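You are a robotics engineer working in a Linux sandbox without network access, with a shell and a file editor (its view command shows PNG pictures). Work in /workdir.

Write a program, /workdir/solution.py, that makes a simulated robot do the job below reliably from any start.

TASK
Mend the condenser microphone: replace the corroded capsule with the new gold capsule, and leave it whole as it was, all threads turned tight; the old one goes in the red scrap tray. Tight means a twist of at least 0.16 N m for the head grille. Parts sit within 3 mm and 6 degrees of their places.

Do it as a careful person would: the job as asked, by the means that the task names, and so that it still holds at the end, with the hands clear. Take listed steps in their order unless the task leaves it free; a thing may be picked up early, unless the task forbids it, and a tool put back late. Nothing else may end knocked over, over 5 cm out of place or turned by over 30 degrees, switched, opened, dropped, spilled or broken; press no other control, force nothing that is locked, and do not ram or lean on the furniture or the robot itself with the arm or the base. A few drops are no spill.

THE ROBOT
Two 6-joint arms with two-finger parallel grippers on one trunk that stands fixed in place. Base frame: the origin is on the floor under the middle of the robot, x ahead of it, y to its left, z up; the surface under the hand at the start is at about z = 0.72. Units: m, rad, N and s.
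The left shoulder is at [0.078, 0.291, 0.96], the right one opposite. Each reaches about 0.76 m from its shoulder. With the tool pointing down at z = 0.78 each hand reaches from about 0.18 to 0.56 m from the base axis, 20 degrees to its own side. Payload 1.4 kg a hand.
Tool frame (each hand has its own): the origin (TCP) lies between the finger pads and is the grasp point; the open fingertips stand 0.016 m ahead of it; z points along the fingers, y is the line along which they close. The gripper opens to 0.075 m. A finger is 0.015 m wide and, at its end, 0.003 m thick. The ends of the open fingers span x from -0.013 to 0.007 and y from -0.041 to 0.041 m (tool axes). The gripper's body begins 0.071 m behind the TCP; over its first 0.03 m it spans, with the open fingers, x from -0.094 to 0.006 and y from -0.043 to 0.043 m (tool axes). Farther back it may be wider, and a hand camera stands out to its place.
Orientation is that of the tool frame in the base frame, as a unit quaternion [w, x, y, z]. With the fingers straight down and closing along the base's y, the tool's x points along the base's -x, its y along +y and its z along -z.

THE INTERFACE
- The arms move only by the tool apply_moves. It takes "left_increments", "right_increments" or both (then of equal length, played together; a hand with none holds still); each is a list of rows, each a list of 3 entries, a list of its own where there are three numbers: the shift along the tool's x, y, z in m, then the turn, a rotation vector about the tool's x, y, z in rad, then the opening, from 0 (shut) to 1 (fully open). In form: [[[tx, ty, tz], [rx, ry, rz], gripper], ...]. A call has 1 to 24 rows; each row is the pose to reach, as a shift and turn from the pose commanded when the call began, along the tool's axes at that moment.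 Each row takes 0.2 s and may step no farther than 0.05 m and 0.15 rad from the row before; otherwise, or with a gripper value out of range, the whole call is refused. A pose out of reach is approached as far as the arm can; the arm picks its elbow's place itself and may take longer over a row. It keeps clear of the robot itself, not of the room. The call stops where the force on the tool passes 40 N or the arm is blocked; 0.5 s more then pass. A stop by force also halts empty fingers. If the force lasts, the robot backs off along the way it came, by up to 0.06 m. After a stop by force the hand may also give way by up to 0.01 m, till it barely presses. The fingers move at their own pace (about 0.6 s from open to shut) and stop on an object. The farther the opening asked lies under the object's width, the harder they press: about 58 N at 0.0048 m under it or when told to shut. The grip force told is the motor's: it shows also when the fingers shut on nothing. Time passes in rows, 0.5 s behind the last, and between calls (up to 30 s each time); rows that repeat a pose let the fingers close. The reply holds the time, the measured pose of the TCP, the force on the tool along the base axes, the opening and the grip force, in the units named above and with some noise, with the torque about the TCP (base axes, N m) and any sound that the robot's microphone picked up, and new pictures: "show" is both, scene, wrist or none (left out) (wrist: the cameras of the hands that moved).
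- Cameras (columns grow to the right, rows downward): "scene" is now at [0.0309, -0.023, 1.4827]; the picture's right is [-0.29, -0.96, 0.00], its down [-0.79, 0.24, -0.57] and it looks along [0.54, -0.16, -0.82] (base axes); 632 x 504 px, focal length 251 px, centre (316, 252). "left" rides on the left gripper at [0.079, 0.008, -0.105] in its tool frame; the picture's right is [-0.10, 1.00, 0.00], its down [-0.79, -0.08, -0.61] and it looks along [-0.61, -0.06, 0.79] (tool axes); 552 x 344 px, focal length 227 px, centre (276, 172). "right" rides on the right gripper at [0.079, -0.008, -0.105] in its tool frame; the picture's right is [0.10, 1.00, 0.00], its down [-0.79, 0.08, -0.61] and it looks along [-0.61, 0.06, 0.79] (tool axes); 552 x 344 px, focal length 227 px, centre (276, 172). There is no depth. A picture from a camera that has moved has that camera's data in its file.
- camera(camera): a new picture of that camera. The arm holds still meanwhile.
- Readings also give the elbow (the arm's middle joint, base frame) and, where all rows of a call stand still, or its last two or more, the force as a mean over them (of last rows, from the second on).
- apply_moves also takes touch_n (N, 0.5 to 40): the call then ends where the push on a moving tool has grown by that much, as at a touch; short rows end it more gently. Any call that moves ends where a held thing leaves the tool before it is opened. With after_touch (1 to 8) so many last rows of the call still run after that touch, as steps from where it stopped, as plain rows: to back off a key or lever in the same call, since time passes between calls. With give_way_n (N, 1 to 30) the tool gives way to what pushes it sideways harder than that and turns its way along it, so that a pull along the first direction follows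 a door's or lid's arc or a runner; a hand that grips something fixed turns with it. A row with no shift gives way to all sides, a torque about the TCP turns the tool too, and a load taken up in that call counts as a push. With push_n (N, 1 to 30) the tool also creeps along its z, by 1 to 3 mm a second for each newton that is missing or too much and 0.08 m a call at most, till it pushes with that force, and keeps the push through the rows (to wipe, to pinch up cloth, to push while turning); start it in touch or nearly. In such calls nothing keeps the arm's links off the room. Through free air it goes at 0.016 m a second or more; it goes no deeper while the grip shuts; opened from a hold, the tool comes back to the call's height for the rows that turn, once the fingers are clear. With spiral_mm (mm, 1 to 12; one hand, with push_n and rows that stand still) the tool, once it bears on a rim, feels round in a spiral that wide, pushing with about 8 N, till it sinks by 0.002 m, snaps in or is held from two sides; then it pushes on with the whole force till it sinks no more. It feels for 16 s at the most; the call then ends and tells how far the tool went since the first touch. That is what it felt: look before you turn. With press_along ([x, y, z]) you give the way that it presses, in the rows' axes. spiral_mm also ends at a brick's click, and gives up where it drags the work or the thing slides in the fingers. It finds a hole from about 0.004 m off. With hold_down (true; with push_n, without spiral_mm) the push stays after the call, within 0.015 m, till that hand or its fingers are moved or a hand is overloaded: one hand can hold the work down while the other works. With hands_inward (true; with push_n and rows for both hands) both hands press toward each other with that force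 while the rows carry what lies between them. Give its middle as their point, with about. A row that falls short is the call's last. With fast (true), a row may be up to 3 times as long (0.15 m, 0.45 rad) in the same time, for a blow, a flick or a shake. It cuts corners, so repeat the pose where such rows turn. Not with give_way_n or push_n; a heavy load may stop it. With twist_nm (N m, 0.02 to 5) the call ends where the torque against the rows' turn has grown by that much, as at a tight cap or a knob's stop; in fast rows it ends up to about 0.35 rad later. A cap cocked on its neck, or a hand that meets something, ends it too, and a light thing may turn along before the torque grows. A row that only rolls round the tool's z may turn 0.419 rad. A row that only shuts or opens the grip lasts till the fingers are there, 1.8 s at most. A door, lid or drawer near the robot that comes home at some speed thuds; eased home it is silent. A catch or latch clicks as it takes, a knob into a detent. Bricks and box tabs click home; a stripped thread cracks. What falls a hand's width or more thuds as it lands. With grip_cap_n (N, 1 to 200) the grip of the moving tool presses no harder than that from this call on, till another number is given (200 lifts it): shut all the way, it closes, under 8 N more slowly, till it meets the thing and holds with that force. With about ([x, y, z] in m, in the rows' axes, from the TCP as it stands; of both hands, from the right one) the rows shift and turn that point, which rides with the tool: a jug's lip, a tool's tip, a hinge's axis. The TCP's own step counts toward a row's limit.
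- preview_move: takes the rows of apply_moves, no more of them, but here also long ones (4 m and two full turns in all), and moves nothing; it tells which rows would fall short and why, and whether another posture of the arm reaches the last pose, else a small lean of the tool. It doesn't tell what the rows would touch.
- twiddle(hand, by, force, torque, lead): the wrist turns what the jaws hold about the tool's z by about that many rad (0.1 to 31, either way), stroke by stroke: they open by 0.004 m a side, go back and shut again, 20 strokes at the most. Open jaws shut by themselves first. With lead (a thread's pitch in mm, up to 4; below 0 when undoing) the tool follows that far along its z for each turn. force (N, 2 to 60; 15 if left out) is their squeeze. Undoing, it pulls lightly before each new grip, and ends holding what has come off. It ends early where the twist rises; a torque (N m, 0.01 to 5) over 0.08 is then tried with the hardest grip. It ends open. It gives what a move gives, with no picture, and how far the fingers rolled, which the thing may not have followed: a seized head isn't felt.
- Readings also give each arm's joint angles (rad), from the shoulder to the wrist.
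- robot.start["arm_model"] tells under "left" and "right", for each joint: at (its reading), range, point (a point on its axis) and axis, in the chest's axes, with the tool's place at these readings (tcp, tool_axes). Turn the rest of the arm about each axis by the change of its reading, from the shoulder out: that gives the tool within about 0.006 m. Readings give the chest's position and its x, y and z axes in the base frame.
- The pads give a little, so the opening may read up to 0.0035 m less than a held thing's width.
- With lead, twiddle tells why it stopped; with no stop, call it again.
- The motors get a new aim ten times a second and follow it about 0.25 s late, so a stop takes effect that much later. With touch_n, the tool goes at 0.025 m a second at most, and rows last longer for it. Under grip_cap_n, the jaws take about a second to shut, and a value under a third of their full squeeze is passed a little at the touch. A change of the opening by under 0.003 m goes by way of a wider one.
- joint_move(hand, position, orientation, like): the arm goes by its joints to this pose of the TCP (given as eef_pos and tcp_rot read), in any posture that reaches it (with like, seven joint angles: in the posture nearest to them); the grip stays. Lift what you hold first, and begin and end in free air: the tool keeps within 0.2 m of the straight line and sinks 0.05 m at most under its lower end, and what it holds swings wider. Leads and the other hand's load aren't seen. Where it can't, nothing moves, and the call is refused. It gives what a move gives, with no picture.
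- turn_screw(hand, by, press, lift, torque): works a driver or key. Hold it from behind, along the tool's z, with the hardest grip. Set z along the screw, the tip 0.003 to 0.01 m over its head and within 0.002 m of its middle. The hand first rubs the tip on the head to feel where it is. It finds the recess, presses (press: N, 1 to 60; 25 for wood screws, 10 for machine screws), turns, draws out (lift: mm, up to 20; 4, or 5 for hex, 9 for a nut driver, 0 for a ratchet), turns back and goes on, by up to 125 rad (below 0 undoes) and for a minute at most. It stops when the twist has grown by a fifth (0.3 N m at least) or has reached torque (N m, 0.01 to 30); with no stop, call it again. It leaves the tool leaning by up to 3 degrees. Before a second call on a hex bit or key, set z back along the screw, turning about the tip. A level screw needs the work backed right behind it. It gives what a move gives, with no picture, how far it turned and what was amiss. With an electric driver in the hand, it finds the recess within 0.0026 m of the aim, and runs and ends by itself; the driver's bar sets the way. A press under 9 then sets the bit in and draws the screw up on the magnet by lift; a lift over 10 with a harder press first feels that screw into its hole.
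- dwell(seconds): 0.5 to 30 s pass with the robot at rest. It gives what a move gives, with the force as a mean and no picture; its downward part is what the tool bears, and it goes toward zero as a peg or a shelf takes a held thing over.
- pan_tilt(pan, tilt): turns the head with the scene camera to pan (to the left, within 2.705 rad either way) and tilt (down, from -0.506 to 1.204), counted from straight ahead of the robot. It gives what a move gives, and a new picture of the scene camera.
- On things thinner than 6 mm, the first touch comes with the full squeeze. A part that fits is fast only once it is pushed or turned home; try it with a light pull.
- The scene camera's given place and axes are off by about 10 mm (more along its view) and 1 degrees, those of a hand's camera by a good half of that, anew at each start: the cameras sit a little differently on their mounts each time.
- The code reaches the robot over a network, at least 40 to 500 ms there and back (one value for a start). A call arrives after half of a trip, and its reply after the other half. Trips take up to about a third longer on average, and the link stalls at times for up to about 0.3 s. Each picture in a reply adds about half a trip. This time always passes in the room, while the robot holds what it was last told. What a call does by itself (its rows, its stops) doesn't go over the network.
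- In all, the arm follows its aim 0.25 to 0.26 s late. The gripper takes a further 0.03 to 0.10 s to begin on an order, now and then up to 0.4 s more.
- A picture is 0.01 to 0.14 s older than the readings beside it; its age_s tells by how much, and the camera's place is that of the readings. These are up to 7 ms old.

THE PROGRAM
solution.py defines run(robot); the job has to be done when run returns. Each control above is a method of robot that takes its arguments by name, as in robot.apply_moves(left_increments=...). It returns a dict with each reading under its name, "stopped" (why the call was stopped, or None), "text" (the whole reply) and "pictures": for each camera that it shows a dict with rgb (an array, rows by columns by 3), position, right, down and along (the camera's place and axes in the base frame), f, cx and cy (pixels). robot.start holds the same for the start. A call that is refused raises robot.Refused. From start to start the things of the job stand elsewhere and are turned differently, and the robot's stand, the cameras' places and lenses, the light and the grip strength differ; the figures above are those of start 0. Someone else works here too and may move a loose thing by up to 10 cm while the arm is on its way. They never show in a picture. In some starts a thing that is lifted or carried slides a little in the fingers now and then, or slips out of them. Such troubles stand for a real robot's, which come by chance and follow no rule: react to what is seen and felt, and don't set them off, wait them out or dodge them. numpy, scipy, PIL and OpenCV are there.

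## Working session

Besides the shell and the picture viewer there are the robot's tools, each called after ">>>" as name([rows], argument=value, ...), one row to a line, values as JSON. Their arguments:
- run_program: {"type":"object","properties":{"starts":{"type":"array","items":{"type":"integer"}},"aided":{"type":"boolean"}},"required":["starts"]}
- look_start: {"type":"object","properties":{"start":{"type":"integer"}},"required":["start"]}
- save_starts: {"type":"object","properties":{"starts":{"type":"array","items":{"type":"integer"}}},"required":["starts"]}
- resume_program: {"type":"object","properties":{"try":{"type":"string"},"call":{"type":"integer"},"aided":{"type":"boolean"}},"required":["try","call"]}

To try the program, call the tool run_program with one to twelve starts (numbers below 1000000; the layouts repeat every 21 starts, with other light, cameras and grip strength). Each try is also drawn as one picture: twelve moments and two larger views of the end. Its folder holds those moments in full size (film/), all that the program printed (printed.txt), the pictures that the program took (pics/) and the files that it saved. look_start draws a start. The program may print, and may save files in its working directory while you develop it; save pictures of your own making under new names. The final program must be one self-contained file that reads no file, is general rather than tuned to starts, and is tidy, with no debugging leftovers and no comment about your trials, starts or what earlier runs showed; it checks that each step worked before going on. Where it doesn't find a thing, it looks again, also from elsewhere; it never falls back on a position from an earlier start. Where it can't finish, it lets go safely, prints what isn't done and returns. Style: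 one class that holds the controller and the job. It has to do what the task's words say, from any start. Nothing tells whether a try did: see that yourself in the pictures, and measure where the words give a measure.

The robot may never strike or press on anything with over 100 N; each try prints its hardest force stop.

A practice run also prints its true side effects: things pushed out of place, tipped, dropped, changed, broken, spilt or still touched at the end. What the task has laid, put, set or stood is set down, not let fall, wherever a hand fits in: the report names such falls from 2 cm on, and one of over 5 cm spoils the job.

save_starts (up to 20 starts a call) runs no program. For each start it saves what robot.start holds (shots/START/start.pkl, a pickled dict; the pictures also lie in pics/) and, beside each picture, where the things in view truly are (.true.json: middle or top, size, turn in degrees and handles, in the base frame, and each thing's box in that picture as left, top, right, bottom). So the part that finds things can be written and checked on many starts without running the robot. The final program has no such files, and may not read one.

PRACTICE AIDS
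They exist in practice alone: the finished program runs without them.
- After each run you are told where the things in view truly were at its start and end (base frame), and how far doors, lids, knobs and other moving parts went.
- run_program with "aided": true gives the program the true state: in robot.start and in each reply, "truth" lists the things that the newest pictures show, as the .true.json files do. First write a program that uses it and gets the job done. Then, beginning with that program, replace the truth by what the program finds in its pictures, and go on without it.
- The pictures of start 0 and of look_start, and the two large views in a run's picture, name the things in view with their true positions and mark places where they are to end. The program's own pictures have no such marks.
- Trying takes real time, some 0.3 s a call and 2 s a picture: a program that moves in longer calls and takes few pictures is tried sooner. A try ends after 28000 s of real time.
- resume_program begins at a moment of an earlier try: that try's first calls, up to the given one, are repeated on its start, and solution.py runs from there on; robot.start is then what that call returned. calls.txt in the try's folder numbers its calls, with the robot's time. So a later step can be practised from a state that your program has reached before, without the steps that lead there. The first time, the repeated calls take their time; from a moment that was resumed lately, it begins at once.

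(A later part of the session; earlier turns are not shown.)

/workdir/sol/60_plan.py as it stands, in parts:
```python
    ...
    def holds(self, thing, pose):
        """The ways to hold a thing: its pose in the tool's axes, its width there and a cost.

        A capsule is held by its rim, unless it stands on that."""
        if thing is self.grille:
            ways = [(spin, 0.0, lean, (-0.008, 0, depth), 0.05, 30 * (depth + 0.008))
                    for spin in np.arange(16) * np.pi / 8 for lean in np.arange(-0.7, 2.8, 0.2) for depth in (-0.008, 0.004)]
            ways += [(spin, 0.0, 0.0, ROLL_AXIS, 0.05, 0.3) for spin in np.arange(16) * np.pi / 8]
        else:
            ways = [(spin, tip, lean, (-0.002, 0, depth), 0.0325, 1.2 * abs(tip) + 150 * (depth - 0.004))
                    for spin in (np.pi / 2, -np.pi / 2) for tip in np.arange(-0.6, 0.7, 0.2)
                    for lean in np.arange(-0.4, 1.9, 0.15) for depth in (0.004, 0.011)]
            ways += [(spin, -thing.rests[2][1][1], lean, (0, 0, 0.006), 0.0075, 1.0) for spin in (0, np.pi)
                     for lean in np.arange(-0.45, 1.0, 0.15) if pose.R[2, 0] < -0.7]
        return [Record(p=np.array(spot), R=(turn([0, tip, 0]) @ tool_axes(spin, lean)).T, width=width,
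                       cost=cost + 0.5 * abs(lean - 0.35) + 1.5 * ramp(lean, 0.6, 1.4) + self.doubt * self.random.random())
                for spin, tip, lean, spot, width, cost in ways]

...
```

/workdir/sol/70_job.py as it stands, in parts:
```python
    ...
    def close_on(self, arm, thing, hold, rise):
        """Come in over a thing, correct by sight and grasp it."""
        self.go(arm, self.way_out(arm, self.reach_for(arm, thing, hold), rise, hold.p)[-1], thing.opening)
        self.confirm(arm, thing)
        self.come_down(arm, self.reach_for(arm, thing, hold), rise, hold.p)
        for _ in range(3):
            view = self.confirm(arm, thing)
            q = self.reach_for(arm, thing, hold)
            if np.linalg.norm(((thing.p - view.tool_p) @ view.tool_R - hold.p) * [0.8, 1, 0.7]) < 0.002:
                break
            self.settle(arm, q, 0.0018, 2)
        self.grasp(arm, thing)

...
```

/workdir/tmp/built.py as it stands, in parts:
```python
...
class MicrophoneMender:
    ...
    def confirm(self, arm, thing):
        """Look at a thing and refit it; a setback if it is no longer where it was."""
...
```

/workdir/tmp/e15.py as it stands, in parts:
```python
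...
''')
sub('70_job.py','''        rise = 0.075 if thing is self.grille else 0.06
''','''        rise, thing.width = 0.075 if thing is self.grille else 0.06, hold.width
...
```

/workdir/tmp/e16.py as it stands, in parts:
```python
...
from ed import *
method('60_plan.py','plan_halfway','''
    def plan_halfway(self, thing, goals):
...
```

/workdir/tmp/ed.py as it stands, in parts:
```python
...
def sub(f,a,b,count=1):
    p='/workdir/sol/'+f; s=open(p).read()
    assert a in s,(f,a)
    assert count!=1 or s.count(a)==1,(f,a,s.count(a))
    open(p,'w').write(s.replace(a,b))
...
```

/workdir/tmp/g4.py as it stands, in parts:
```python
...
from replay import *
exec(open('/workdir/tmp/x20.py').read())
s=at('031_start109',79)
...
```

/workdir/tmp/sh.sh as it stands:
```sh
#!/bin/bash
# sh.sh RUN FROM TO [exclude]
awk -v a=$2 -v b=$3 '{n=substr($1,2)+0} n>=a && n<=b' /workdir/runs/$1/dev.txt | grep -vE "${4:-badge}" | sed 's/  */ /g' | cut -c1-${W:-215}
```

```bash
cd /workdir; ls runs | tail -1; W=200 tmp/sh.sh $(ls runs | tail -1) 0 400 "badge|swing| screw |settle|press" | head -150
```

```text
034_start109
[79 t=202] plan left gold capsule y (np.float64(2.22), array([-0.002, 0. , 0.004]), array([-0.34, 0. , -0.94])) 0.5s
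[79 t=202] pick left gold capsule 
[80 t=206] go 0.054 p [0.562 0.1447 0.8031] z [ 0.34 -0.092 -0.936] dq [ 3 -1 -20 20 18 16] roll 0.087 F [-3.9, 0.6, -0.5] w 0.0536
[81 t=207] track gold capsule True sup 0.82 moved [-1.8 0.9 2.6] T[0.588, 0.145, 0.744] y66.0 t0 d[-4.4 -3.4 -3. ] yaw67 tilt0.0
[82 t=210] come_down 0.06 p [0.5846 0.1437 0.758 ] z [ 0.339 -0.123 -0.933] dq [ -1 11 -10 11 -17 -10] roll -0.063 F [-2.1, 0.6, 1.3] w 0.0536
[83 t=211] track gold capsule True sup 0.82 moved [ 0. -1.6 -0.7] T[0.588, 0.145, 0.744] y66.0 t0 d[-4.4 -5.1 -3.7] yaw66 tilt0.5
[86 t=222] track gold capsule True sup 0.82 moved [0.2 0.3 0.5] T[0.588, 0.145, 0.744] y66.0 t0 d[-4.2 -4.8 -3.2] yaw65 tilt0.6
[89 t=233] track gold capsule True sup 0.80 moved [-0. 0.3 -0.4] T[0.588, 0.145, 0.744] y66.0 t0 d[-4.2 -4.5 -3.6] yaw65 tilt0.7
[90 t=234] grasp gold capsule p [0.582 0.1414 0.7529] z [ 0.312 -0.154 -0.938] dq [-1 -1 0 -2 -2 0] roll -0.107 F [0.8, 0.3, 0.1] w 0.0324
[91 t=237] lift 0.06 p [0.5776 0.1423 0.8007] z [ 0.289 -0.148 -0.946] dq [ -1 -22 -7 -1 0 2] roll -0.108 F [-0.9, -0.7, -2.3] w 0.0324
[92 t=238] hold gold capsule sup 0.82 [0.4 0.1 4.6] up [-0.326 0.004 -0.945] T[0.583, 0.146, 0.791] y66.0 t1 d[-4.4 -4.3 -2.3] yaw65 tilt1.0
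[92 t=238] set_down left 
[93 t=243] go p [0.3763 0.3334 0.8013] z [ 0.102 0.276 -0.956] dq [ -6 -26 8 -15 21 16] roll 1.066 F [3.9, -0.6, -0.3] w 0.0324
[93 t=243] land left table
[94 t=245] come_down 0.045 p [0.3757 0.3357 0.7576] z [ 0.121 0.287 -0.95 ] dq [ -2 2 -15 2 12 3] roll 1.08 F [-0.1, 0.0, -0.5] w 0.0324
[95 t=246] hold gold capsule sup 0.76 [0.4 0.1 4.6] up [-0.331 0.005 -0.944] T[0.38, 0.338, 0.748] y157.0 t3 d[-4. -1.4 -2.3] yaw157 tilt1.2
[96 t=248] lower 0.0084 p [0.3735 0.3359 0.754 ] z [ 0.109 0.287 -0.952] dq [ -1 39 -13 1 12 3] roll 1.08 F [-3.7, -1.2, 5.9] w 0.0324
[98 t=250] let_go table 0.0525 p [0.3738 0.3356 0.7545] z [ 0.111 0.286 -0.952] dq [-1 0 -2 -2 -1 1] roll 1.079 F [-0.4, 0.0, 1.0] w 0.0524
[99 t=253] lift 0.075 p [0.3662 0.3125 0.8262] z [ 0.11 0.277 -0.954] dq [ 0 -3 2 -5 8 -4] roll 1.154 F [1.8, -0.9, 0.5] w 0.0524
[100 t=254] track gold capsule True sup 0.87 moved [-0.2 -0.5 0.4] T[0.378, 0.337, 0.744] y157.0 t0 d[-4.1 -1.2 -1.1] yaw157 tilt0.3
[100 t=254] plan left gold capsule x (np.float64(1.78), array([0. , 0. , 0.006]), array([ 0.43, 0. , -0.9 ])) 0.1s
[100 t=254] pick left gold capsule 
[101 t=258] go 0.054 p [0.4029 0.3289 0.814 ] z [-0.381 0.182 -0.906] dq [ 7 24 -19 18 -18 -17] roll -0.281 F [-4.4, 0.3, 0.9] w 0.0536
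[102 t=259] track gold capsule True sup 0.66 moved [-1.7 -3.6 2. ] T[0.378, 0.337, 0.744] y157.0 t0 d[-5.8 -4.8 1. ] yaw154 tilt0.3
[103 t=262] come_down 0.06 p [0.3736 0.3306 0.7587] z [-0.392 0.189 -0.9 ] dq [ -1 8 -14 6 1 2] roll -0.342 F [-3.6, 0.2, 1.0] w 0.0536
[104 t=263] track gold capsule True sup 0.61 moved [0.6 2.3 0.5] T[0.378, 0.337, 0.744] y157.0 t0 d[-5.2 -2.4 1.5] yaw153 tilt0.3
[106 t=269] track gold capsule True sup 0.51 moved [ 0. -0.4 0.1] T[0.378, 0.337, 0.744] y157.0 t0 d[-5.2 -2.9 1.6] yaw152 tilt0.4
[107 t=270] grasp gold capsule p [0.3738 0.3327 0.7578] z [-0.393 0.2 -0.898] dq [-1 -1 -6 0 1 -3] roll -0.358 F [0.9, 1.2, -0.9] w 0.0099
[108 t=273] lift 0.06 p [0.3746 0.3328 0.8151] z [-0.393 0.2 -0.898] dq [ -1 -10 -1 4 0 -1] roll -0.358 F [2.5, 0.1, -0.9] w 0.0099
[109 t=274] hold gold capsule sup 0.66 [-2.6 1.2 7.2] up [ 0.437 -0.014 -0.899] T[0.377, 0.336, 0.802] y153.0 t1 d[-2.8 -1.6 -2. ] yaw152 tilt0.9
[109 t=274] set_down left 
[111 t=280] go p [0.373 0.3325 0.7853] z [ 0.397 0.531 -0.749] dq [ 3 -21 10 -31 20 4] roll 0.929 F [2.7, -0.4, -1.6] w 0.0099
[111 t=280] land left table
[112 t=283] come_down 0.045 p [0.3721 0.3331 0.7402] z [ 0.411 0.534 -0.739] dq [ 2 -4 -10 -8 13 1] roll 0.932 F [-0.1, 0.9, -1.6] w 0.0099
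[113 t=283] hold gold capsule sup 0.50 [-1.8 1.6 4.4] up [ 0.437 0.001 -0.899] T[0.384, 0.347, 0.737] y-122.0 t68 d[-6.3 -3.9 -1.4] yaw-128 tilt68.4
[114 t=285] lower 0.0083 p [0.3709 0.3341 0.7377] z [ 0.406 0.543 -0.735] dq [-2 37 -9 -3 2 1] roll 0.932 F [-2.4, -0.8, 7.5] w 0.0099
[116 t=287] let_go table 0.0275 p [0.3715 0.334 0.7384] z [ 0.408 0.545 -0.733] dq [-2 0 -4 0 -2 -1] roll 0.931 F [0.3, 0.2, -0.9] w 0.0281
[117 t=290] lift 0.075 p [0.344 0.2919 0.7957] z [ 0.411 0.539 -0.735] dq [ 2 2 6 -9 6 -4] roll 1.15 F [0.1, -1.0, 0.7] w 0.0281
[118 t=291] track gold capsule True sup 0.64 moved [ 0.7 -2.1 -0.2] T[0.383, 0.347, 0.735] y-126.0 t72 d[-5.4 -5.1 -1.5] yaw-130 tilt68.9
[118 t=291] retreat
[119 t=294] lift 0.06 False p [0.3219 0.2576 0.8435] z [ 0.415 0.536 -0.735] dq [ -2 0 7 -13 1 -8] roll 1.368 F [0.0, -1.2, -0.1] w 0.0281
[120 t=296] lift 0.0724 True p [0.3226 0.2577 0.9196] z [ 0.423 0.532 -0.733] dq [ 2 9 -4 -2 0 3] roll 1.365 F [-0.4, 1.2, -0.3] w 0.0281
[120 t=296] == ADVANCE [('micr', 'table', False), ('gril', 'table', False), ('corr', 'tray', True), ('gold', 'lost', False)] cpu 4
[120 t=296] find gold capsule
[121 t=300] go 0.075 p [0.3332 0.3323 0.9325] z [ 0.218 0.046 -0.975] dq [ -8 19 -25 18 -22 -17] roll 0.043 F [-3.6, -0.3, -3.1] w 0.075
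[122 t=301] track microphone True sup 0.95 moved [ 0.2 1.5 -0.1] T[0.417, 0.193, 0.777] y-96.0 t0 d[-3.6 -1.4 -3.5] yaw-0 tilt1.0
[122 t=301] rider gold capsule False sup 0.16
[122 t=301] search gold capsule 1 (np.float64(0.75), array([0.3762, 0.3385, 0.7329]), 'T[0.383, 0.347, 0.735] y-126.0 t72 d[-2.7 -2.9 -4.8] yaw-127 tilt69.4')
[122 t=301] search gold capsule 1 (np.float64(0.75), array([0.3762, 0.3385, 0.7329]), 'T[0.383, 0.347, 0.735] y-126.0 t72 d[-2.7 -2.9 -4.8] yaw-127 tilt69.4')
[122 t=301] plan left gold capsule in_socket None 0.7s
[122 t=301] plan right gold capsule in_socket None 0.7s
[122 t=301] plan_halfway gold capsule 
[122 t=301] plan left gold capsule aside (np.float64(3.13), array([0. , 0. , 0.006]), array([ 0.57, -0. , -0.82])) 1.6s
[122 t=301] plan right gold capsule aside None 0.7s
[122 t=301] pick left gold capsule 
[123 t=329] go 0.054 p [0.361 0.3049 0.795 ] z [ 0.35 0.436 -0.829] dq [ 4 16 13 -17 23 11] roll 1.016 F [1.3, 1.1, 2.1] w 0.0541
[124 t=330] track gold capsule True sup 0.64 moved [-1.7 -0.2 2.6] T[0.383, 0.347, 0.735] y-126.0 t72 d[-4.2 -3.2 -2.2] yaw-129 tilt69.5
[125 t=333] come_down 0.06 p [0.3776 0.3344 0.7442] z [ 0.363 0.446 -0.818] dq [-5 2 6 -8 -4 -4] roll 0.865 F [0.7, -0.4, -0.5] w 0.0541
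[126 t=334] track gold capsule True sup 0.52 moved [-1.9 -1. 0.6] T[0.383, 0.347, 0.735] y-126.0 t72 d[-6. -4.3 -1.6] yaw-129 tilt69.4
[128 t=340] track gold capsule True sup 0.48 moved [-4.3 -5.9 2.3] T[0.383, 0.347, 0.735] y-126.0 t72 d[-10.3 -10.2 0.7] yaw-129 tilt69.4
[130 t=345] track gold capsule True sup 0.49 moved [ 0.2 -0.5 -0. ] T[0.383, 0.347, 0.735] y-126.0 t72 d[-10.2 -10.7 0.7] yaw-129 tilt69.4
[131 t=347] grasp gold capsule p [0.3667 0.3281 0.7436] z [ 0.354 0.443 -0.824] dq [-3 -1 -6 -1 -1 -1] roll 0.892 F [-0.9, -0.5, -0.7] w 0.0099
[132 t=350] lift 0.06 p [0.3681 0.3283 0.8054] z [ 0.355 0.444 -0.823] dq [-1 1 0 -9 -1 0] roll 0.892 F [0.9, -0.6, 0.0] w 0.0099
[133 t=350] hold gold capsule sup 0.57 [-0.2 0.8 5.5] up [ 0.567 -0.054 -0.822] T[0.384, 0.347, 0.796] y-126.0 t72 d[-10.5 -9.9 2.2] yaw-129 tilt69.3
[133 t=350] set_down left 
[134 t=356] go p [0.4012 0.3656 0.8086] z [ 0.053 -0.542 -0.839] dq [ -5 19 -15 17 -22 14] roll 0.962 F [-3.4, -3.4, 0.3] w 0.0099
[134 t=356] land left table
[135 t=358] come_down 0.045 p [0.4007 0.3638 0.7652] z [ 0.043 -0.563 -0.825] dq [ -3 15 -4 -17 -7 6] roll 0.97 F [0.5, 0.1, 1.7] w 0.0099
[136 t=359] hold gold capsule sup 0.58 [-0.5 0.9 5.7] up [ 0.568 -0.041 -0.822] T[0.407, 0.361, 0.745] y-90.0 t6 d[-6.7 0.1 7.6] yaw-90 tilt1.0
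[137 t=361] lower 0.0154 p [0.4004 0.3628 0.7639] z [ 0.053 -0.589 -0.806] dq [ 6 57 -2 -20 23 5] roll 0.97 F [-3.4, 0.7, 8.3] w 0.0099
[139 t=363] let_go table 0.0275 p [0.4009 0.3632 0.7651] z [ 0.055 -0.59 -0.806] dq [-1 2 -5 -3 1 0] roll 0.97 F [-0.8, -1.3, 0.9] w 0.0278
[140 t=366] lift 0.075 p [0.3981 0.4079 0.8236] z [ 0.06 -0.596 -0.801] dq [ 0 -12 1 0 7 2] roll 0.859 F [1.1, -0.1, -0.4] w 0.0278
[141 t=367] track gold capsule True sup 0.65 moved [2.9 1.5 1.2] T[0.409, 0.361, 0.744] y-89.0 t0 d[-5.9 0.6 9.8] yaw-89 tilt0.1
[141 t=367] == ADVANCE [('micr', 'table', False), ('gril', 'table', False), ('corr', 'tray', True), ('gold', 'table', False)] cpu 31
[141 t=367] plan left gold capsule in_socket (np.float64(1.1), array([-0.002, 0. , 0.004]), array([-0.2 , 0. , -0.98])) 0.3s
[141 t=367] pick left gold capsule 
[142 t=372] go 0.054 p [0.3879 0.3598 0.8196] z [ 0.178 -0.021 -0.984] dq [ 7 -25 10 -17 22 -11] roll -0.12 F [3.3, 1.3, -1.3] w 0.0538
[143 t=373] track gold capsule True sup 0.81 moved [ 1.3 -2.7 -8.5] T[0.409, 0.361, 0.744] y-89.0 t0 d[-4.6 -2.2 1.3] yaw-90 tilt0.1
[144 t=376] come_down 0.06 p [0.4057 0.3581 0.7584] z [ 0.21 -0.008 -0.978] dq [ 0 1 1 0 11 -5] roll -0.127 F [0.5, 0.3, 0.7] w 0.0538
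[145 t=376] track gold capsule True sup 0.80 moved [ 1.5 -0.2 -3.3] T[0.409, 0.361, 0.744] y-89.0 t0 d[-3.2 -2.4 -2. ] yaw-89 tilt0.3
[147 t=382] track gold capsule True sup 0.75 moved [ 0.2 -0.1 -0.3] T[0.409, 0.361, 0.744] y-89.0 t0 d[-3. -2.5 -2.3] yaw-89 tilt0.4
[148 t=384] grasp gold capsule p [0.4026 0.3585 0.7518] z [ 0.194 -0.002 -0.981] dq [ 0 -3 -9 3 3 0] roll -0.119 F [0.0, 0.4, 0.4] w 0.0327
[149 t=386] lift 0.06 p [0.4043 0.3587 0.8114] z [ 0.189 -0.002 -0.982] dq [ -1 -13 6 -7 1 -2] roll -0.117 F [2.5, 0.5, 0.9] w 0.0327
[150 t=387] hold gold capsule sup 0.78 [-2.7 0.1 2.8] up [-0.199 0. -0.98 ] T[0.409, 0.361, 0.804] y-89.0 t0 d[-1.9 -2.2 -2.5] yaw-89 tilt0.7
[150 t=387] plug_in left 
[150 t=387] approach_mic left 0.045 0.113
[151 t=391] go p [0.4112 0.1902 0.9062] z [ 0.198 -0.053 -0.979] dq [ 0 17 -19 13 20 9] roll 0.204 F [-2.9, 0.9, -1.1] w 0.0327
[152 t=392] hold gold capsule sup 0.74 [-2.6 0.1 2.7] up [-0.191 0. -0.982] T[0.417, 0.193, 0.899] y-96.0 t2 d[-2.5 -3.4 -2.3] yaw-97 tilt1.9
[152 t=392] track microphone True sup 0.85 moved [ 0.3 -1.8 -0. ] T[0.417, 0.193, 0.777] y-96.0 t0 d[-3.2 -3.7 -3.5] yaw-0 tilt0.9
[153 t=395] come_down 0.027 p [0.412 0.1875 0.8763] z [ 0.173 -0.032 -0.984] dq [-1 -1 -3 -4 13 1] roll 0.218 F [0.2, 0.8, -0.7] w 0.0327
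[153 t=395] enter left 0.113
[155 t=400] hold gold capsule sup 0.79 [-3.1 0.1 3.2] up [-0.217 -0.001 -0.976] T[0.42, 0.191, 0.863] y-96.0 t0 d[-2.1 -2.5 -1.9] yaw-96 tilt1.2
[155 t=400] track microphone True sup 0.88 moved [ 0.9 0.7 -0.2] T[0.417, 0.193, 0.777] y-96.0 t0 d[-2.3 -3. -3.8] yaw-0 tilt0.9
[156 t=406] trim 0.113 foot [ 2.9 -1. 120.7] miss [ 0.35 -0.22] p [0.4153 0.1893 0.8714] z [ 0.2 -0.021 -0.98 ] dq [-3 -8 -5 2 -1 0] roll 0.218 F [1.7, -0.3, -0.4] w 0.0327
[157 t=408] lower 0.0137 foot [ -2.1 0.5 109.9] p [0.4114 0.1904 0.8607] z [ 0.167 -0.011 -0.986] dq [-3 26 -5 -4 -1 0] roll 0.218 F [-2.5, 0.2, 0.2] w 0.0327
[159 t=415] wiggle foot [ -2.1 0.2 107.7] p [0.4115 0.1901 0.8585] z [ 0.163 -0.01 -0.987] dq [-2 21 2 2 1 0] roll 0.219 F [-1.2, 0.4, 0.8] w 0.0327
[160 t=416] > apply_moves heard: snap
[162 t=419] let_go mic 0.054 p [0.4116 0.1891 0.858 ] z [ 0.164 -0.01 -0.986] dq [-3 -4 -5 -1 0 0] roll 0.218 F [0.0, 1.0, -0.1] w 0.0536
[163 t=421] lift 0.04 p [0.4057 0.1909 0.8984] z [ 0.16 -0.01 -0.987] dq [ 3 -9 2 -8 2 4] roll 0.218 F [2.5, -1.0, 1.1] w 0.0536
[164 t=422] track microphone True sup 0.85 moved [-1.3 -1.3 1.1] T[0.417, 0.193, 0.777] y-96.0 t0 d[-3.6 -4.2 -2.7] yaw-0 tilt0.9
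[164 t=422] rider gold capsule True sup 0.85 rel [ -0.1 -0. 137.8] T[0.417, 0.193, 0.85] y-96.0 t0 d[-2.6 -4.1 -2. ] yaw-96 tilt1.5
[164 t=422] == ADVANCE [('micr', 'table', False), ('gril', 'table', False), ('corr', 'tray', True), ('gold', 'mic', np.True_)] cpu 34
[164 t=422] plan left grille on_boss (np.float64(0.75), array([-0.044, 0. , -0.009]), array([ 0., 0., -1.])) 0.3s
[164 t=422] pick left grille 
[165 t=426] go 0.075 p [0.3476 0.0577 0.8306] z [ 0.011 -0.002 -1. ] dq [ -1 27 -18 -7 -17 -12] roll -0.035 F [-2.8, 3.6, 0.4] w 0.0745
[166 t=427] track grille True sup 0.85 moved [ 0.5 0.6 -0.7] T[0.385, 0.027, 0.753] y-15.0 t0 d[-7.3 -2.7 0.6] yaw-22 tilt0.9
[167 t=430] come_down 0.075 p [0.3482 0.0553 0.7476] z [-0.001 -0.003 -1. ] dq [ -3 3 -10 4 -11 -4] roll -0.044 F [-1.4, 0.6, -0.9] w 0.0745
[168 t=430] track grille True sup 0.81 moved [ 2.4 -0.9 -3. ] T[0.385, 0.027, 0.753] y-15.0 t0 d[-4.9 -3.6 -2.5] yaw-22 tilt1.2
[170 t=436] track grille True sup 0.68 moved [-0.3 -1. 0.3] T[0.385, 0.027, 0.753] y-15.0 t0 d[-5.2 -4.6 -2.2] yaw-22 tilt1.3
[171 t=439] grasp grille p [0.3484 0.055 0.7425] z [-0.024 -0.002 -1. ] dq [ 0 -6 -6 -3 2 -2] roll -0.049 F [-0.1, -0.1, 0.5] w 0.049
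[172 t=442] lift 0.075 p [0.3485 0.055 0.8151] z [-0.028 0.001 -1. ] dq [ -1 -15 -2 -2 0 1] roll -0.051 F [1.1, -1.0, -0.9] w 0.049
[173 t=443] hold grille sup 0.80 [-45.1 -0.2 -8.8] up [-0.001 -0.01 -1. ] T[0.385, 0.028, 0.826] y-15.0 t0 d[-4.6 -5. -3.1] yaw-23 tilt1.4
[173 t=443] put_on left 
[173 t=443] approach_mic left 0.075 0.105
[174 t=447] go p [0.3956 0.2243 0.9305] z [ 0.024 -0.018 -1. ] dq [ -3 20 2 13 -6 -11] roll -0.648 F [1.3, 1.1, 0.2] w 0.049
[175 t=448] hold grille sup 0.77 [-45. -0.3 -8.9] up [-0.001 -0.009 -1. ] T[0.422, 0.19, 0.945] y-26.0 t3 d[-1.5 -2.8 -4.4] yaw-33 tilt1.9
[175 t=448] track microphone True sup 0.89 moved [-1.4 1.5 -1.2] T[0.417, 0.193, 0.777] y-96.0 t0 d[-4.7 -2.9 -3.9] yaw-0 tilt1.2
[176 t=451] come_down 0.057 p [0.3881 0.2266 0.8577] z [-0.025 -0.003 -1. ] dq [ -6 -3 -11 2 -4 -7] roll -0.654 F [-2.4, 0.0, -2.3] w 0.049
[176 t=451] enter left 0.105
[178 t=457] hold grille sup 0.75 [-45.1 -0.3 -8.6] up [-0.005 -0.008 -1. ] T[0.418, 0.192, 0.867] y-27.0 t1 d[-1.6 -3. -3.7] yaw-34 tilt0.4
[178 t=457] track microphone True sup 0.96 moved [ 1.4 -0.7 0.4] T[0.417, 0.193, 0.777] y-96.0 t0 d[-3.7 -3.4 -3.5] yaw-0 tilt0.9
[178 t=457] trim 0.105 foot [ 2.2 -1.2 113.1] miss [-0.61 -0.28] p [0.3916 0.2265 0.8542] z [-0.004 -0.016 -1. ] dq [-1 -9 -8 1 1 2] roll -0.662 F [0.5, -0.2, -1.4] w 0.049
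[179 t=460] lower 0.0141 foot [ -1.4 -0.5 101. ] p [0.3887 0.2269 0.8433] z [-0.032 -0.005 -0.999] dq [-4 27 -8 5 0 2] roll -0.663 F [-2.9, 1.2, 1.6] w 0.049
[188 t=472] comes_free 4.5 False p [0.4408 0.2239 0.8421] z [-0.029 -0.004 -1. ] dq [-2 -6 -7 0 -2 10] roll -1.918 F [0.2, 1.2, -4.0] w 0.049
[190 t=474] let_go thread 0.075 p [0.4409 0.2235 0.8423] z [-0.029 -0.004 -1. ] dq [-2 -8 -7 0 1 1] roll -1.918 F [-0.4, 0.0, -0.4] w 0.075
[190 t=474] == ADVANCE [('micr', 'table', False), ('gril', 'thread', False), ('corr', 'tray', True), ('gold', 'mic', np.True_)] cpu 38
[190 t=474] screw_down
[190 t=474] straddle left
[192 t=476] track microphone True sup 0.93 moved [-0.2 0.3 -0.5] T[0.417, 0.193, 0.777] y-96.0 t0 d[-3.9 -3.2 -4. ] yaw-0 tilt0.9
[195 t=486] grasp grille p [0.4029 0.1474 0.8407] z [ 0.001 -0.002 -1. ] dq [ 0 -2 -8 -3 2 8] roll 1.642 F [-1.8, 0.1, -0.3] w 0.0492
[199 t=499] grasp grille p [0.4031 0.1454 0.8413] z [ 0.001 -0.012 -1. ] dq [-1 -3 -6 -1 12 7] roll 1.643 F [-1.4, 0.6, 0.0] w 0.0492
[204 t=517] grasp grille p [0.4045 0.1467 0.8405] z [ 0.003 -0.002 -1. ] dq [-1 -3 -3 -1 2 1] roll 1.648 F [-0.2, 0.4, -0.3] w 0.0495
[208 t=528] grasp grille p [0.4035 0.1448 0.8411] z [-0.003 -0.016 -1. ] dq [ 0 -3 -3 -2 18 9] roll 1.641 F [-0.7, -0.1, 0.4] w 0.049
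[212 t=541] grasp grille p [0.4042 0.146 0.8411] z [ 0. -0.014 -1. ] dq [ 2 -3 -2 -1 15 13] roll 1.637 F [-0.2, -1.0, -0.4] w 0.0495
[216 t=553] grasp grille p [0.4039 0.144 0.841 ] z [ 0.001 -0.015 -1. ] dq [-3 -3 -3 1 15 7] roll 1.643 F [-1.0, 1.7, 0.1] w 0.0492
[218 t=558] > apply_moves stopped in row 10 (left hand): the torque grew by the amount asked; the commanded pose is now the measured one
[236 t=573] tighten True p [0.37 0.1916 0.8401] z [-0.006 -0.015 -1. ] dq [-1 -2 -4 -4 2 -3] roll 0.223 F [-2.2, -0.3, 0.0] w 0.049
[239 t=578] lift 0.075 p [0.3721 0.1993 0.9165] z [-0.007 -0.014 -1. ] dq [-1 -4 2 -6 2 1] roll 0.054 F [0.3, -0.1, 0.5] w 0.075
[240 t=578] track microphone True sup 0.91 moved [ 0.8 -2.1 0.4] T[0.418, 0.19, 0.777] y-100.0 t0 d[-4.1 -2.4 -3.6] yaw0 tilt1.0
[240 t=578] rider grille True sup 0.90 rel [ 0. -0. 131.] T[0.418, 0.19, 0.852] y-32.0 t0 d[-2.8 -2.5 -4.2] yaw0 tilt1.5
[240 t=578] stand_clear
[240 t=578] retreat
[241 t=582] go 0.075 p [0.2537 0.4541 0.985 ] z [ 0.21 0.034 -0.977] dq [ -7 0 8 11 -22 -23] roll -0.585 F [2.8, 0.7, 0.9] w 0.075
[241 t=582] END cpu 40
```

```bash
cd /workdir; cat > tmp/e17.py <<'E'
import sys; sys.path.insert(0,'/workdir/tmp')
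from ed import *
sub('60_plan.py','(0, 0, 0.006), 0.0075, 1.0)','(0, 0, 0.006), 0.009, 1.0)')
sub('70_job.py','''        for _ in range(3):
            view = self.confirm(arm, thing)
''','''        for _ in range(3 if thing.width > 0.02 else 0):
            view = self.confirm(arm, thing)
''')
sub('70_job.py','''"""Come in over a thing, correct by sight and grasp it."""''','''"""Come in over a thing, correct by sight (not for a disc seen edge-on) and grasp it."""''')
E
python tmp/e17.py; dev/mk.sh dev/job.py; rm -rf tmp/sol_v7; cp -r sol tmp/sol_v7
```

```text
(no output)
```

>>> run_program(starts=[103,106,107,111,116,120,49,99,121,122,123,124], aided=true)

```text
start 103: the program ran to its end; ended at 819 s after 307 calls; force stops 0; side effects: none; picture: runs/035_start103/film.png
truly, at the start (base frame, m): microphone body middle [0.516, 0.084, 0.777], turned -71.0 degrees; gold capsule middle [0.358, 0.298, 0.744], turned 45.0 degrees; head grille middle [0.516, 0.084, 0.852], turned -71.0 degrees; red scrap tray top [0.5, -0.158, 0.724], turned -111.0 degrees; capsule holder middle [0.491, 0.324, 0.729], turned -61.0 degrees; red scrap tray middle [0.5, -0.158, 0.732], turned -111.0 degrees
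truly, at the end (base frame, m): microphone body middle [0.501, 0.092, 0.777], turned -77.0 degrees; head grille middle [0.501, 0.092, 0.852], turned -96.0 degrees; corroded capsule middle [0.5, -0.122, 0.732], turned 33.0 degrees; red scrap tray top [0.5, -0.158, 0.724], turned -111.0 degrees; capsule holder middle [0.491, 0.324, 0.729], turned -61.0 degrees; yellow jack plug middle [0.608, 0.39, 0.727], turned -180.0 degrees
The corroded capsule is in the scrap tray.
The gold capsule is seated.
The grille is screwed back on tight.

start 106: the program ran to its end; ended at 516 s after 187 calls; force stops 0; side effects: none; picture: runs/035_start106/film.png
truly, at the start (base frame, m): microphone body middle [0.478, 0.27, 0.777], turned -90.0 degrees; gold capsule middle [0.591, 0.366, 0.744], turned 40.0 degrees; head grille middle [0.478, 0.27, 0.852], turned -90.0 degrees; red scrap tray top [0.469, -0.102, 0.724], turned -72.0 degrees; red scrap tray middle [0.469, -0.102, 0.732], turned -72.0 degrees; capsule holder middle [0.511, 0.374, 0.729], turned -103.0 degrees
truly, at the end (base frame, m): microphone body middle [0.479, 0.27, 0.777], turned -91.0 degrees; head grille middle [0.479, 0.27, 0.852], turned -36.0 degrees; corroded capsule middle [0.471, -0.107, 0.732], turned -135.0 degrees; red scrap tray top [0.468, -0.102, 0.724], turned -72.0 degrees; capsule holder middle [0.511, 0.374, 0.729], turned -103.0 degrees
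The corroded capsule is in the scrap tray.
The gold capsule is seated.
The grille is screwed back on tight.

start 107: the program ran to its end; ended at 524 s after 215 calls; force stops 0; side effects: none; picture: runs/035_start107/film.png
truly, at the start (base frame, m): microphone body middle [0.483, 0.123, 0.777], turned -139.0 degrees; gold capsule middle [0.451, 0.235, 0.744], turned 83.0 degrees; head grille middle [0.483, 0.123, 0.852], turned -139.0 degrees; red scrap tray top [0.396, -0.231, 0.724], turned -123.0 degrees; red scrap tray middle [0.396, -0.231, 0.732], turned -123.0 degrees; capsule holder middle [0.443, 0.294, 0.729], turned -106.0 degrees; yellow jack plug middle [0.558, 0.339, 0.727], turned 180.0 degrees
truly, at the end (base frame, m): microphone body middle [0.483, 0.123, 0.777], turned -140.0 degrees; head grille middle [0.483, 0.123, 0.852], turned -21.0 degrees; corroded capsule middle [0.398, -0.233, 0.732], turned -148.0 degrees; red scrap tray top [0.396, -0.231, 0.724], turned -123.0 degrees; capsule holder middle [0.443, 0.294, 0.729], turned -106.0 degrees; red scrap tray middle [0.396, -0.231, 0.732], turned -123.0 degrees; yellow jack plug middle [0.558, 0.339, 0.727], turned 180.0 degrees; yellow session lead middle [0.575, 0.475, 0.723]; yellow jack plug middle [0.593, 0.339, 0.727], turned 180.0 degrees
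Trying again: the grille cannot be put down as it is held.
The corroded capsule is in the scrap tray.
The gold capsule is seated.
The grille is screwed back on tight.

start 111: the program ran to its end; ended at 526 s after 207 calls; force stops 0; side effects: none; picture: runs/035_start111/film.png
truly, at the start (base frame, m): microphone body middle [0.476, 0.1, 0.777], turned -58.0 degrees; gold capsule middle [0.655, 0.246, 0.744], turned 177.0 degrees; head grille middle [0.476, 0.1, 0.852], turned -58.0 degrees; red scrap tray top [0.546, -0.258, 0.724], turned -89.0 degrees; capsule holder middle [0.563, 0.27, 0.729], turned -90.0 degrees; red scrap tray middle [0.546, -0.258, 0.732], turned -89.0 degrees
truly, at the end (base frame, m): microphone body middle [0.476, 0.098, 0.777], turned -62.0 degrees; head grille middle [0.476, 0.098, 0.852], turned 41.0 degrees; corroded capsule middle [0.547, -0.259, 0.732], turned -85.0 degrees; red scrap tray top [0.546, -0.258, 0.724], turned -89.0 degrees; red scrap tray middle [0.546, -0.258, 0.732], turned -89.0 degrees; capsule holder middle [0.563, 0.27, 0.729], turned -90.0 degrees
The corroded capsule is in the scrap tray.
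The gold capsule is seated.
The grille is screwed back on tight.

start 116: the program ran to its end; ended at 530 s after 194 calls; force stops 0; side effects: none; picture: runs/035_start116/film.png
truly, at the start (base frame, m): microphone body middle [0.519, 0.148, 0.777], turned -58.0 degrees; gold capsule middle [0.546, 0.269, 0.744], turned 46.0 degrees; head grille middle [0.519, 0.148, 0.852], turned -58.0 degrees; red scrap tray top [0.523, -0.172, 0.724], turned -71.0 degrees; capsule holder middle [0.471, 0.342, 0.729], turned -98.0 degrees; red scrap tray middle [0.523, -0.172, 0.732], turned -71.0 degrees; yellow jack plug middle [0.608, 0.389, 0.727], turned 180.0 degrees
truly, at the end (base frame, m): microphone body middle [0.518, 0.146, 0.777], turned -63.0 degrees; head grille middle [0.518, 0.146, 0.852], turned 40.0 degrees; corroded capsule middle [0.517, -0.138, 0.739], turned -47.0 degrees; red scrap tray top [0.523, -0.173, 0.724], turned -71.0 degrees; capsule holder middle [0.471, 0.342, 0.729], turned -98.0 degrees
The corroded capsule is in the scrap tray.
The gold capsule is seated.
The grille is screwed back on tight.

start 120: the program ran to its end; ended at 716 s after 253 calls; force stops 0; side effects: none; picture: runs/035_start120/film.png
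truly, at the start (base frame, m): microphone body middle [0.542, 0.181, 0.777], turned -103.0 degrees; gold capsule middle [0.567, 0.092, 0.744], turned -96.0 degrees; head grille middle [0.542, 0.181, 0.852], turned -103.0 degrees; red scrap tray top [0.56, -0.256, 0.724], turned -69.0 degrees; red scrap tray middle [0.56, -0.256, 0.732], turned -69.0 degrees
truly, at the end (base frame, m): microphone body middle [0.514, 0.186, 0.777], turned -106.0 degrees; head grille middle [0.514, 0.186, 0.852], turned -35.0 degrees; corroded capsule middle [0.579, -0.25, 0.732], turned 88.0 degrees; red scrap tray top [0.56, -0.256, 0.724], turned -69.0 degrees; capsule holder middle [0.553, 0.293, 0.729], turned -91.0 degrees
The corroded capsule is in the scrap tray.
The gold capsule is seated.
The grille is screwed back on tight.

start 49: the program ran to its end; ended at 694 s after 259 calls; force stops 0; side effects: none; picture: runs/035_start49/film.png
truly, at the start (base frame, m): microphone body middle [0.432, 0.168, 0.777], turned -85.0 degrees; gold capsule middle [0.524, 0.179, 0.744], turned -30.0 degrees; head grille middle [0.432, 0.168, 0.852], turned -85.0 degrees; red scrap tray top [0.45, -0.15, 0.724], turned -64.0 degrees; red scrap tray middle [0.45, -0.15, 0.732], turned -64.0 degrees; capsule holder middle [0.521, 0.32, 0.729], turned -117.0 degrees
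truly, at the end (base frame, m): microphone body middle [0.429, 0.165, 0.777], turned -94.0 degrees; head grille middle [0.429, 0.165, 0.852], turned -18.0 degrees; corroded capsule middle [0.454, -0.158, 0.732], turned -138.0 degrees; red scrap tray top [0.45, -0.15, 0.724], turned -64.0 degrees; capsule holder middle [0.521, 0.32, 0.729], turned -117.0 degrees; red scrap tray middle [0.45, -0.15, 0.732], turned -64.0 degrees
Trying again: the grille slipped out of the fingers.
Trying again: the grille slipped out of the fingers.
Trying again: the grille slipped out of the fingers.
Trying again: the grille is not where it was.
The corroded capsule is in the scrap tray.
The gold capsule is seated.
The grille is screwed back on tight.

start 99: the program ran to its end; ended at 622 s after 240 calls; force stops 0; side effects: none; picture: runs/035_start99/film.png
truly, at the start (base frame, m): microphone body middle [0.542, 0.181, 0.777], turned -103.0 degrees; gold capsule middle [0.567, 0.092, 0.744], turned -96.0 degrees; head grille middle [0.542, 0.181, 0.852], turned -103.0 degrees; red scrap tray top [0.561, -0.256, 0.724], turned -69.0 degrees; capsule holder middle [0.553, 0.294, 0.729], turned -91.0 degrees; red scrap tray middle [0.561, -0.256, 0.732], turned -69.0 degrees
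truly, at the end (base frame, m): microphone body middle [0.515, 0.188, 0.777], turned -105.0 degrees; head grille middle [0.515, 0.188, 0.852], turned -33.0 degrees; corroded capsule middle [0.572, -0.256, 0.732], turned 95.0 degrees; red scrap tray top [0.561, -0.256, 0.724], turned -69.0 degrees; capsule holder middle [0.553, 0.294, 0.729], turned -91.0 degrees
The corroded capsule is in the scrap tray.
The gold capsule is seated.
The grille is screwed back on tight.

start 121: the program ran to its end; ended at 505 s after 194 calls; force stops 0; side effects: none; picture: runs/035_start121/film.png
truly, at the start (base frame, m): microphone body middle [0.512, 0.148, 0.777], turned -99.0 degrees; gold capsule middle [0.542, 0.435, 0.744], turned -80.0 degrees; head grille middle [0.512, 0.148, 0.852], turned -99.0 degrees; red scrap tray top [0.484, -0.108, 0.724], turned -79.0 degrees; capsule holder middle [0.453, 0.389, 0.729], turned -102.0 degrees; red scrap tray middle [0.484, -0.108, 0.732], turned -79.0 degrees
truly, at the end (base frame, m): microphone body middle [0.513, 0.146, 0.777], turned -102.0 degrees; head grille middle [0.513, 0.146, 0.852], turned -34.0 degrees; corroded capsule middle [0.479, -0.1, 0.732], turned -122.0 degrees; red scrap tray top [0.484, -0.108, 0.724], turned -79.0 degrees; capsule holder middle [0.453, 0.389, 0.729], turned -102.0 degrees; yellow jack plug middle [0.608, 0.44, 0.727], turned -180.0 degrees
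The corroded capsule is in the scrap tray.
The gold capsule is seated.
The grille is screwed back on tight.

start 122: the program ran to its end; ended at 453 s after 189 calls; force stops 0; side effects: none; picture: runs/035_start122/film.png
truly, at the start (base frame, m): microphone body middle [0.499, 0.104, 0.777], turned -47.0 degrees; gold capsule middle [0.502, 0.307, 0.744], turned -51.0 degrees; head grille middle [0.499, 0.104, 0.852], turned -47.0 degrees; red scrap tray top [0.505, -0.162, 0.724], turned -99.0 degrees; capsule holder middle [0.55, 0.331, 0.729], turned -94.0 degrees; red scrap tray middle [0.505, -0.162, 0.732], turned -99.0 degrees
truly, at the end (base frame, m): microphone body middle [0.499, 0.105, 0.777], turned -47.0 degrees; head grille middle [0.499, 0.105, 0.852], turned 53.0 degrees; corroded capsule middle [0.496, -0.145, 0.732], turned -126.0 degrees; red scrap tray top [0.505, -0.162, 0.724], turned -99.0 degrees; capsule holder middle [0.55, 0.331, 0.729], turned -94.0 degrees
The corroded capsule is in the scrap tray.
The gold capsule is seated.
The grille is screwed back on tight.

start 123: the program ran to its end; ended at 504 s after 195 calls; force stops 0; side effects: none; picture: runs/035_start123/film.png
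truly, at the start (base frame, m): microphone body middle [0.5, 0.27, 0.777], turned -61.0 degrees; gold capsule middle [0.518, 0.128, 0.744], turned -14.0 degrees; head grille middle [0.5, 0.27, 0.852], turned -61.0 degrees; red scrap tray top [0.62, -0.095, 0.724], turned -72.0 degrees; capsule holder middle [0.592, 0.388, 0.729], turned -98.0 degrees
truly, at the end (base frame, m): microphone body middle [0.498, 0.268, 0.777], turned -68.0 degrees; head grille middle [0.498, 0.268, 0.852], turned 13.0 degrees; corroded capsule middle [0.589, -0.072, 0.732], turned -122.0 degrees; red scrap tray top [0.62, -0.095, 0.724], turned -72.0 degrees; capsule holder middle [0.592, 0.388, 0.729], turned -98.0 degrees
The corroded capsule is in the scrap tray.
The gold capsule is seated.
The grille is screwed back on tight.

start 124: the program ran to its end; ended at 551 s after 206 calls; force stops 0; side effects: none; picture: runs/035_start124/film.png
truly, at the start (base frame, m): microphone body middle [0.516, 0.084, 0.777], turned -71.0 degrees; gold capsule middle [0.358, 0.298, 0.744], turned 45.0 degrees; head grille middle [0.516, 0.084, 0.852], turned -71.0 degrees; red scrap tray top [0.5, -0.158, 0.724], turned -111.0 degrees; capsule holder middle [0.491, 0.324, 0.729], turned -61.0 degrees; red scrap tray middle [0.5, -0.158, 0.732], turned -111.0 degrees
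truly, at the end (base frame, m): microphone body middle [0.499, 0.095, 0.777], turned -70.0 degrees; head grille middle [0.499, 0.095, 0.852], turned 23.0 degrees; corroded capsule middle [0.494, -0.142, 0.732], turned -122.0 degrees; red scrap tray top [0.5, -0.158, 0.724], turned -111.0 degrees; capsule holder middle [0.491, 0.324, 0.729], turned -61.0 degrees; yellow jack plug middle [0.608, 0.389, 0.727], turned 180.0 degrees
Trying again: the grille is not where it was.
The corroded capsule is in the scrap tray.
The gold capsule is seated.
The grille is screwed back on tight.
```

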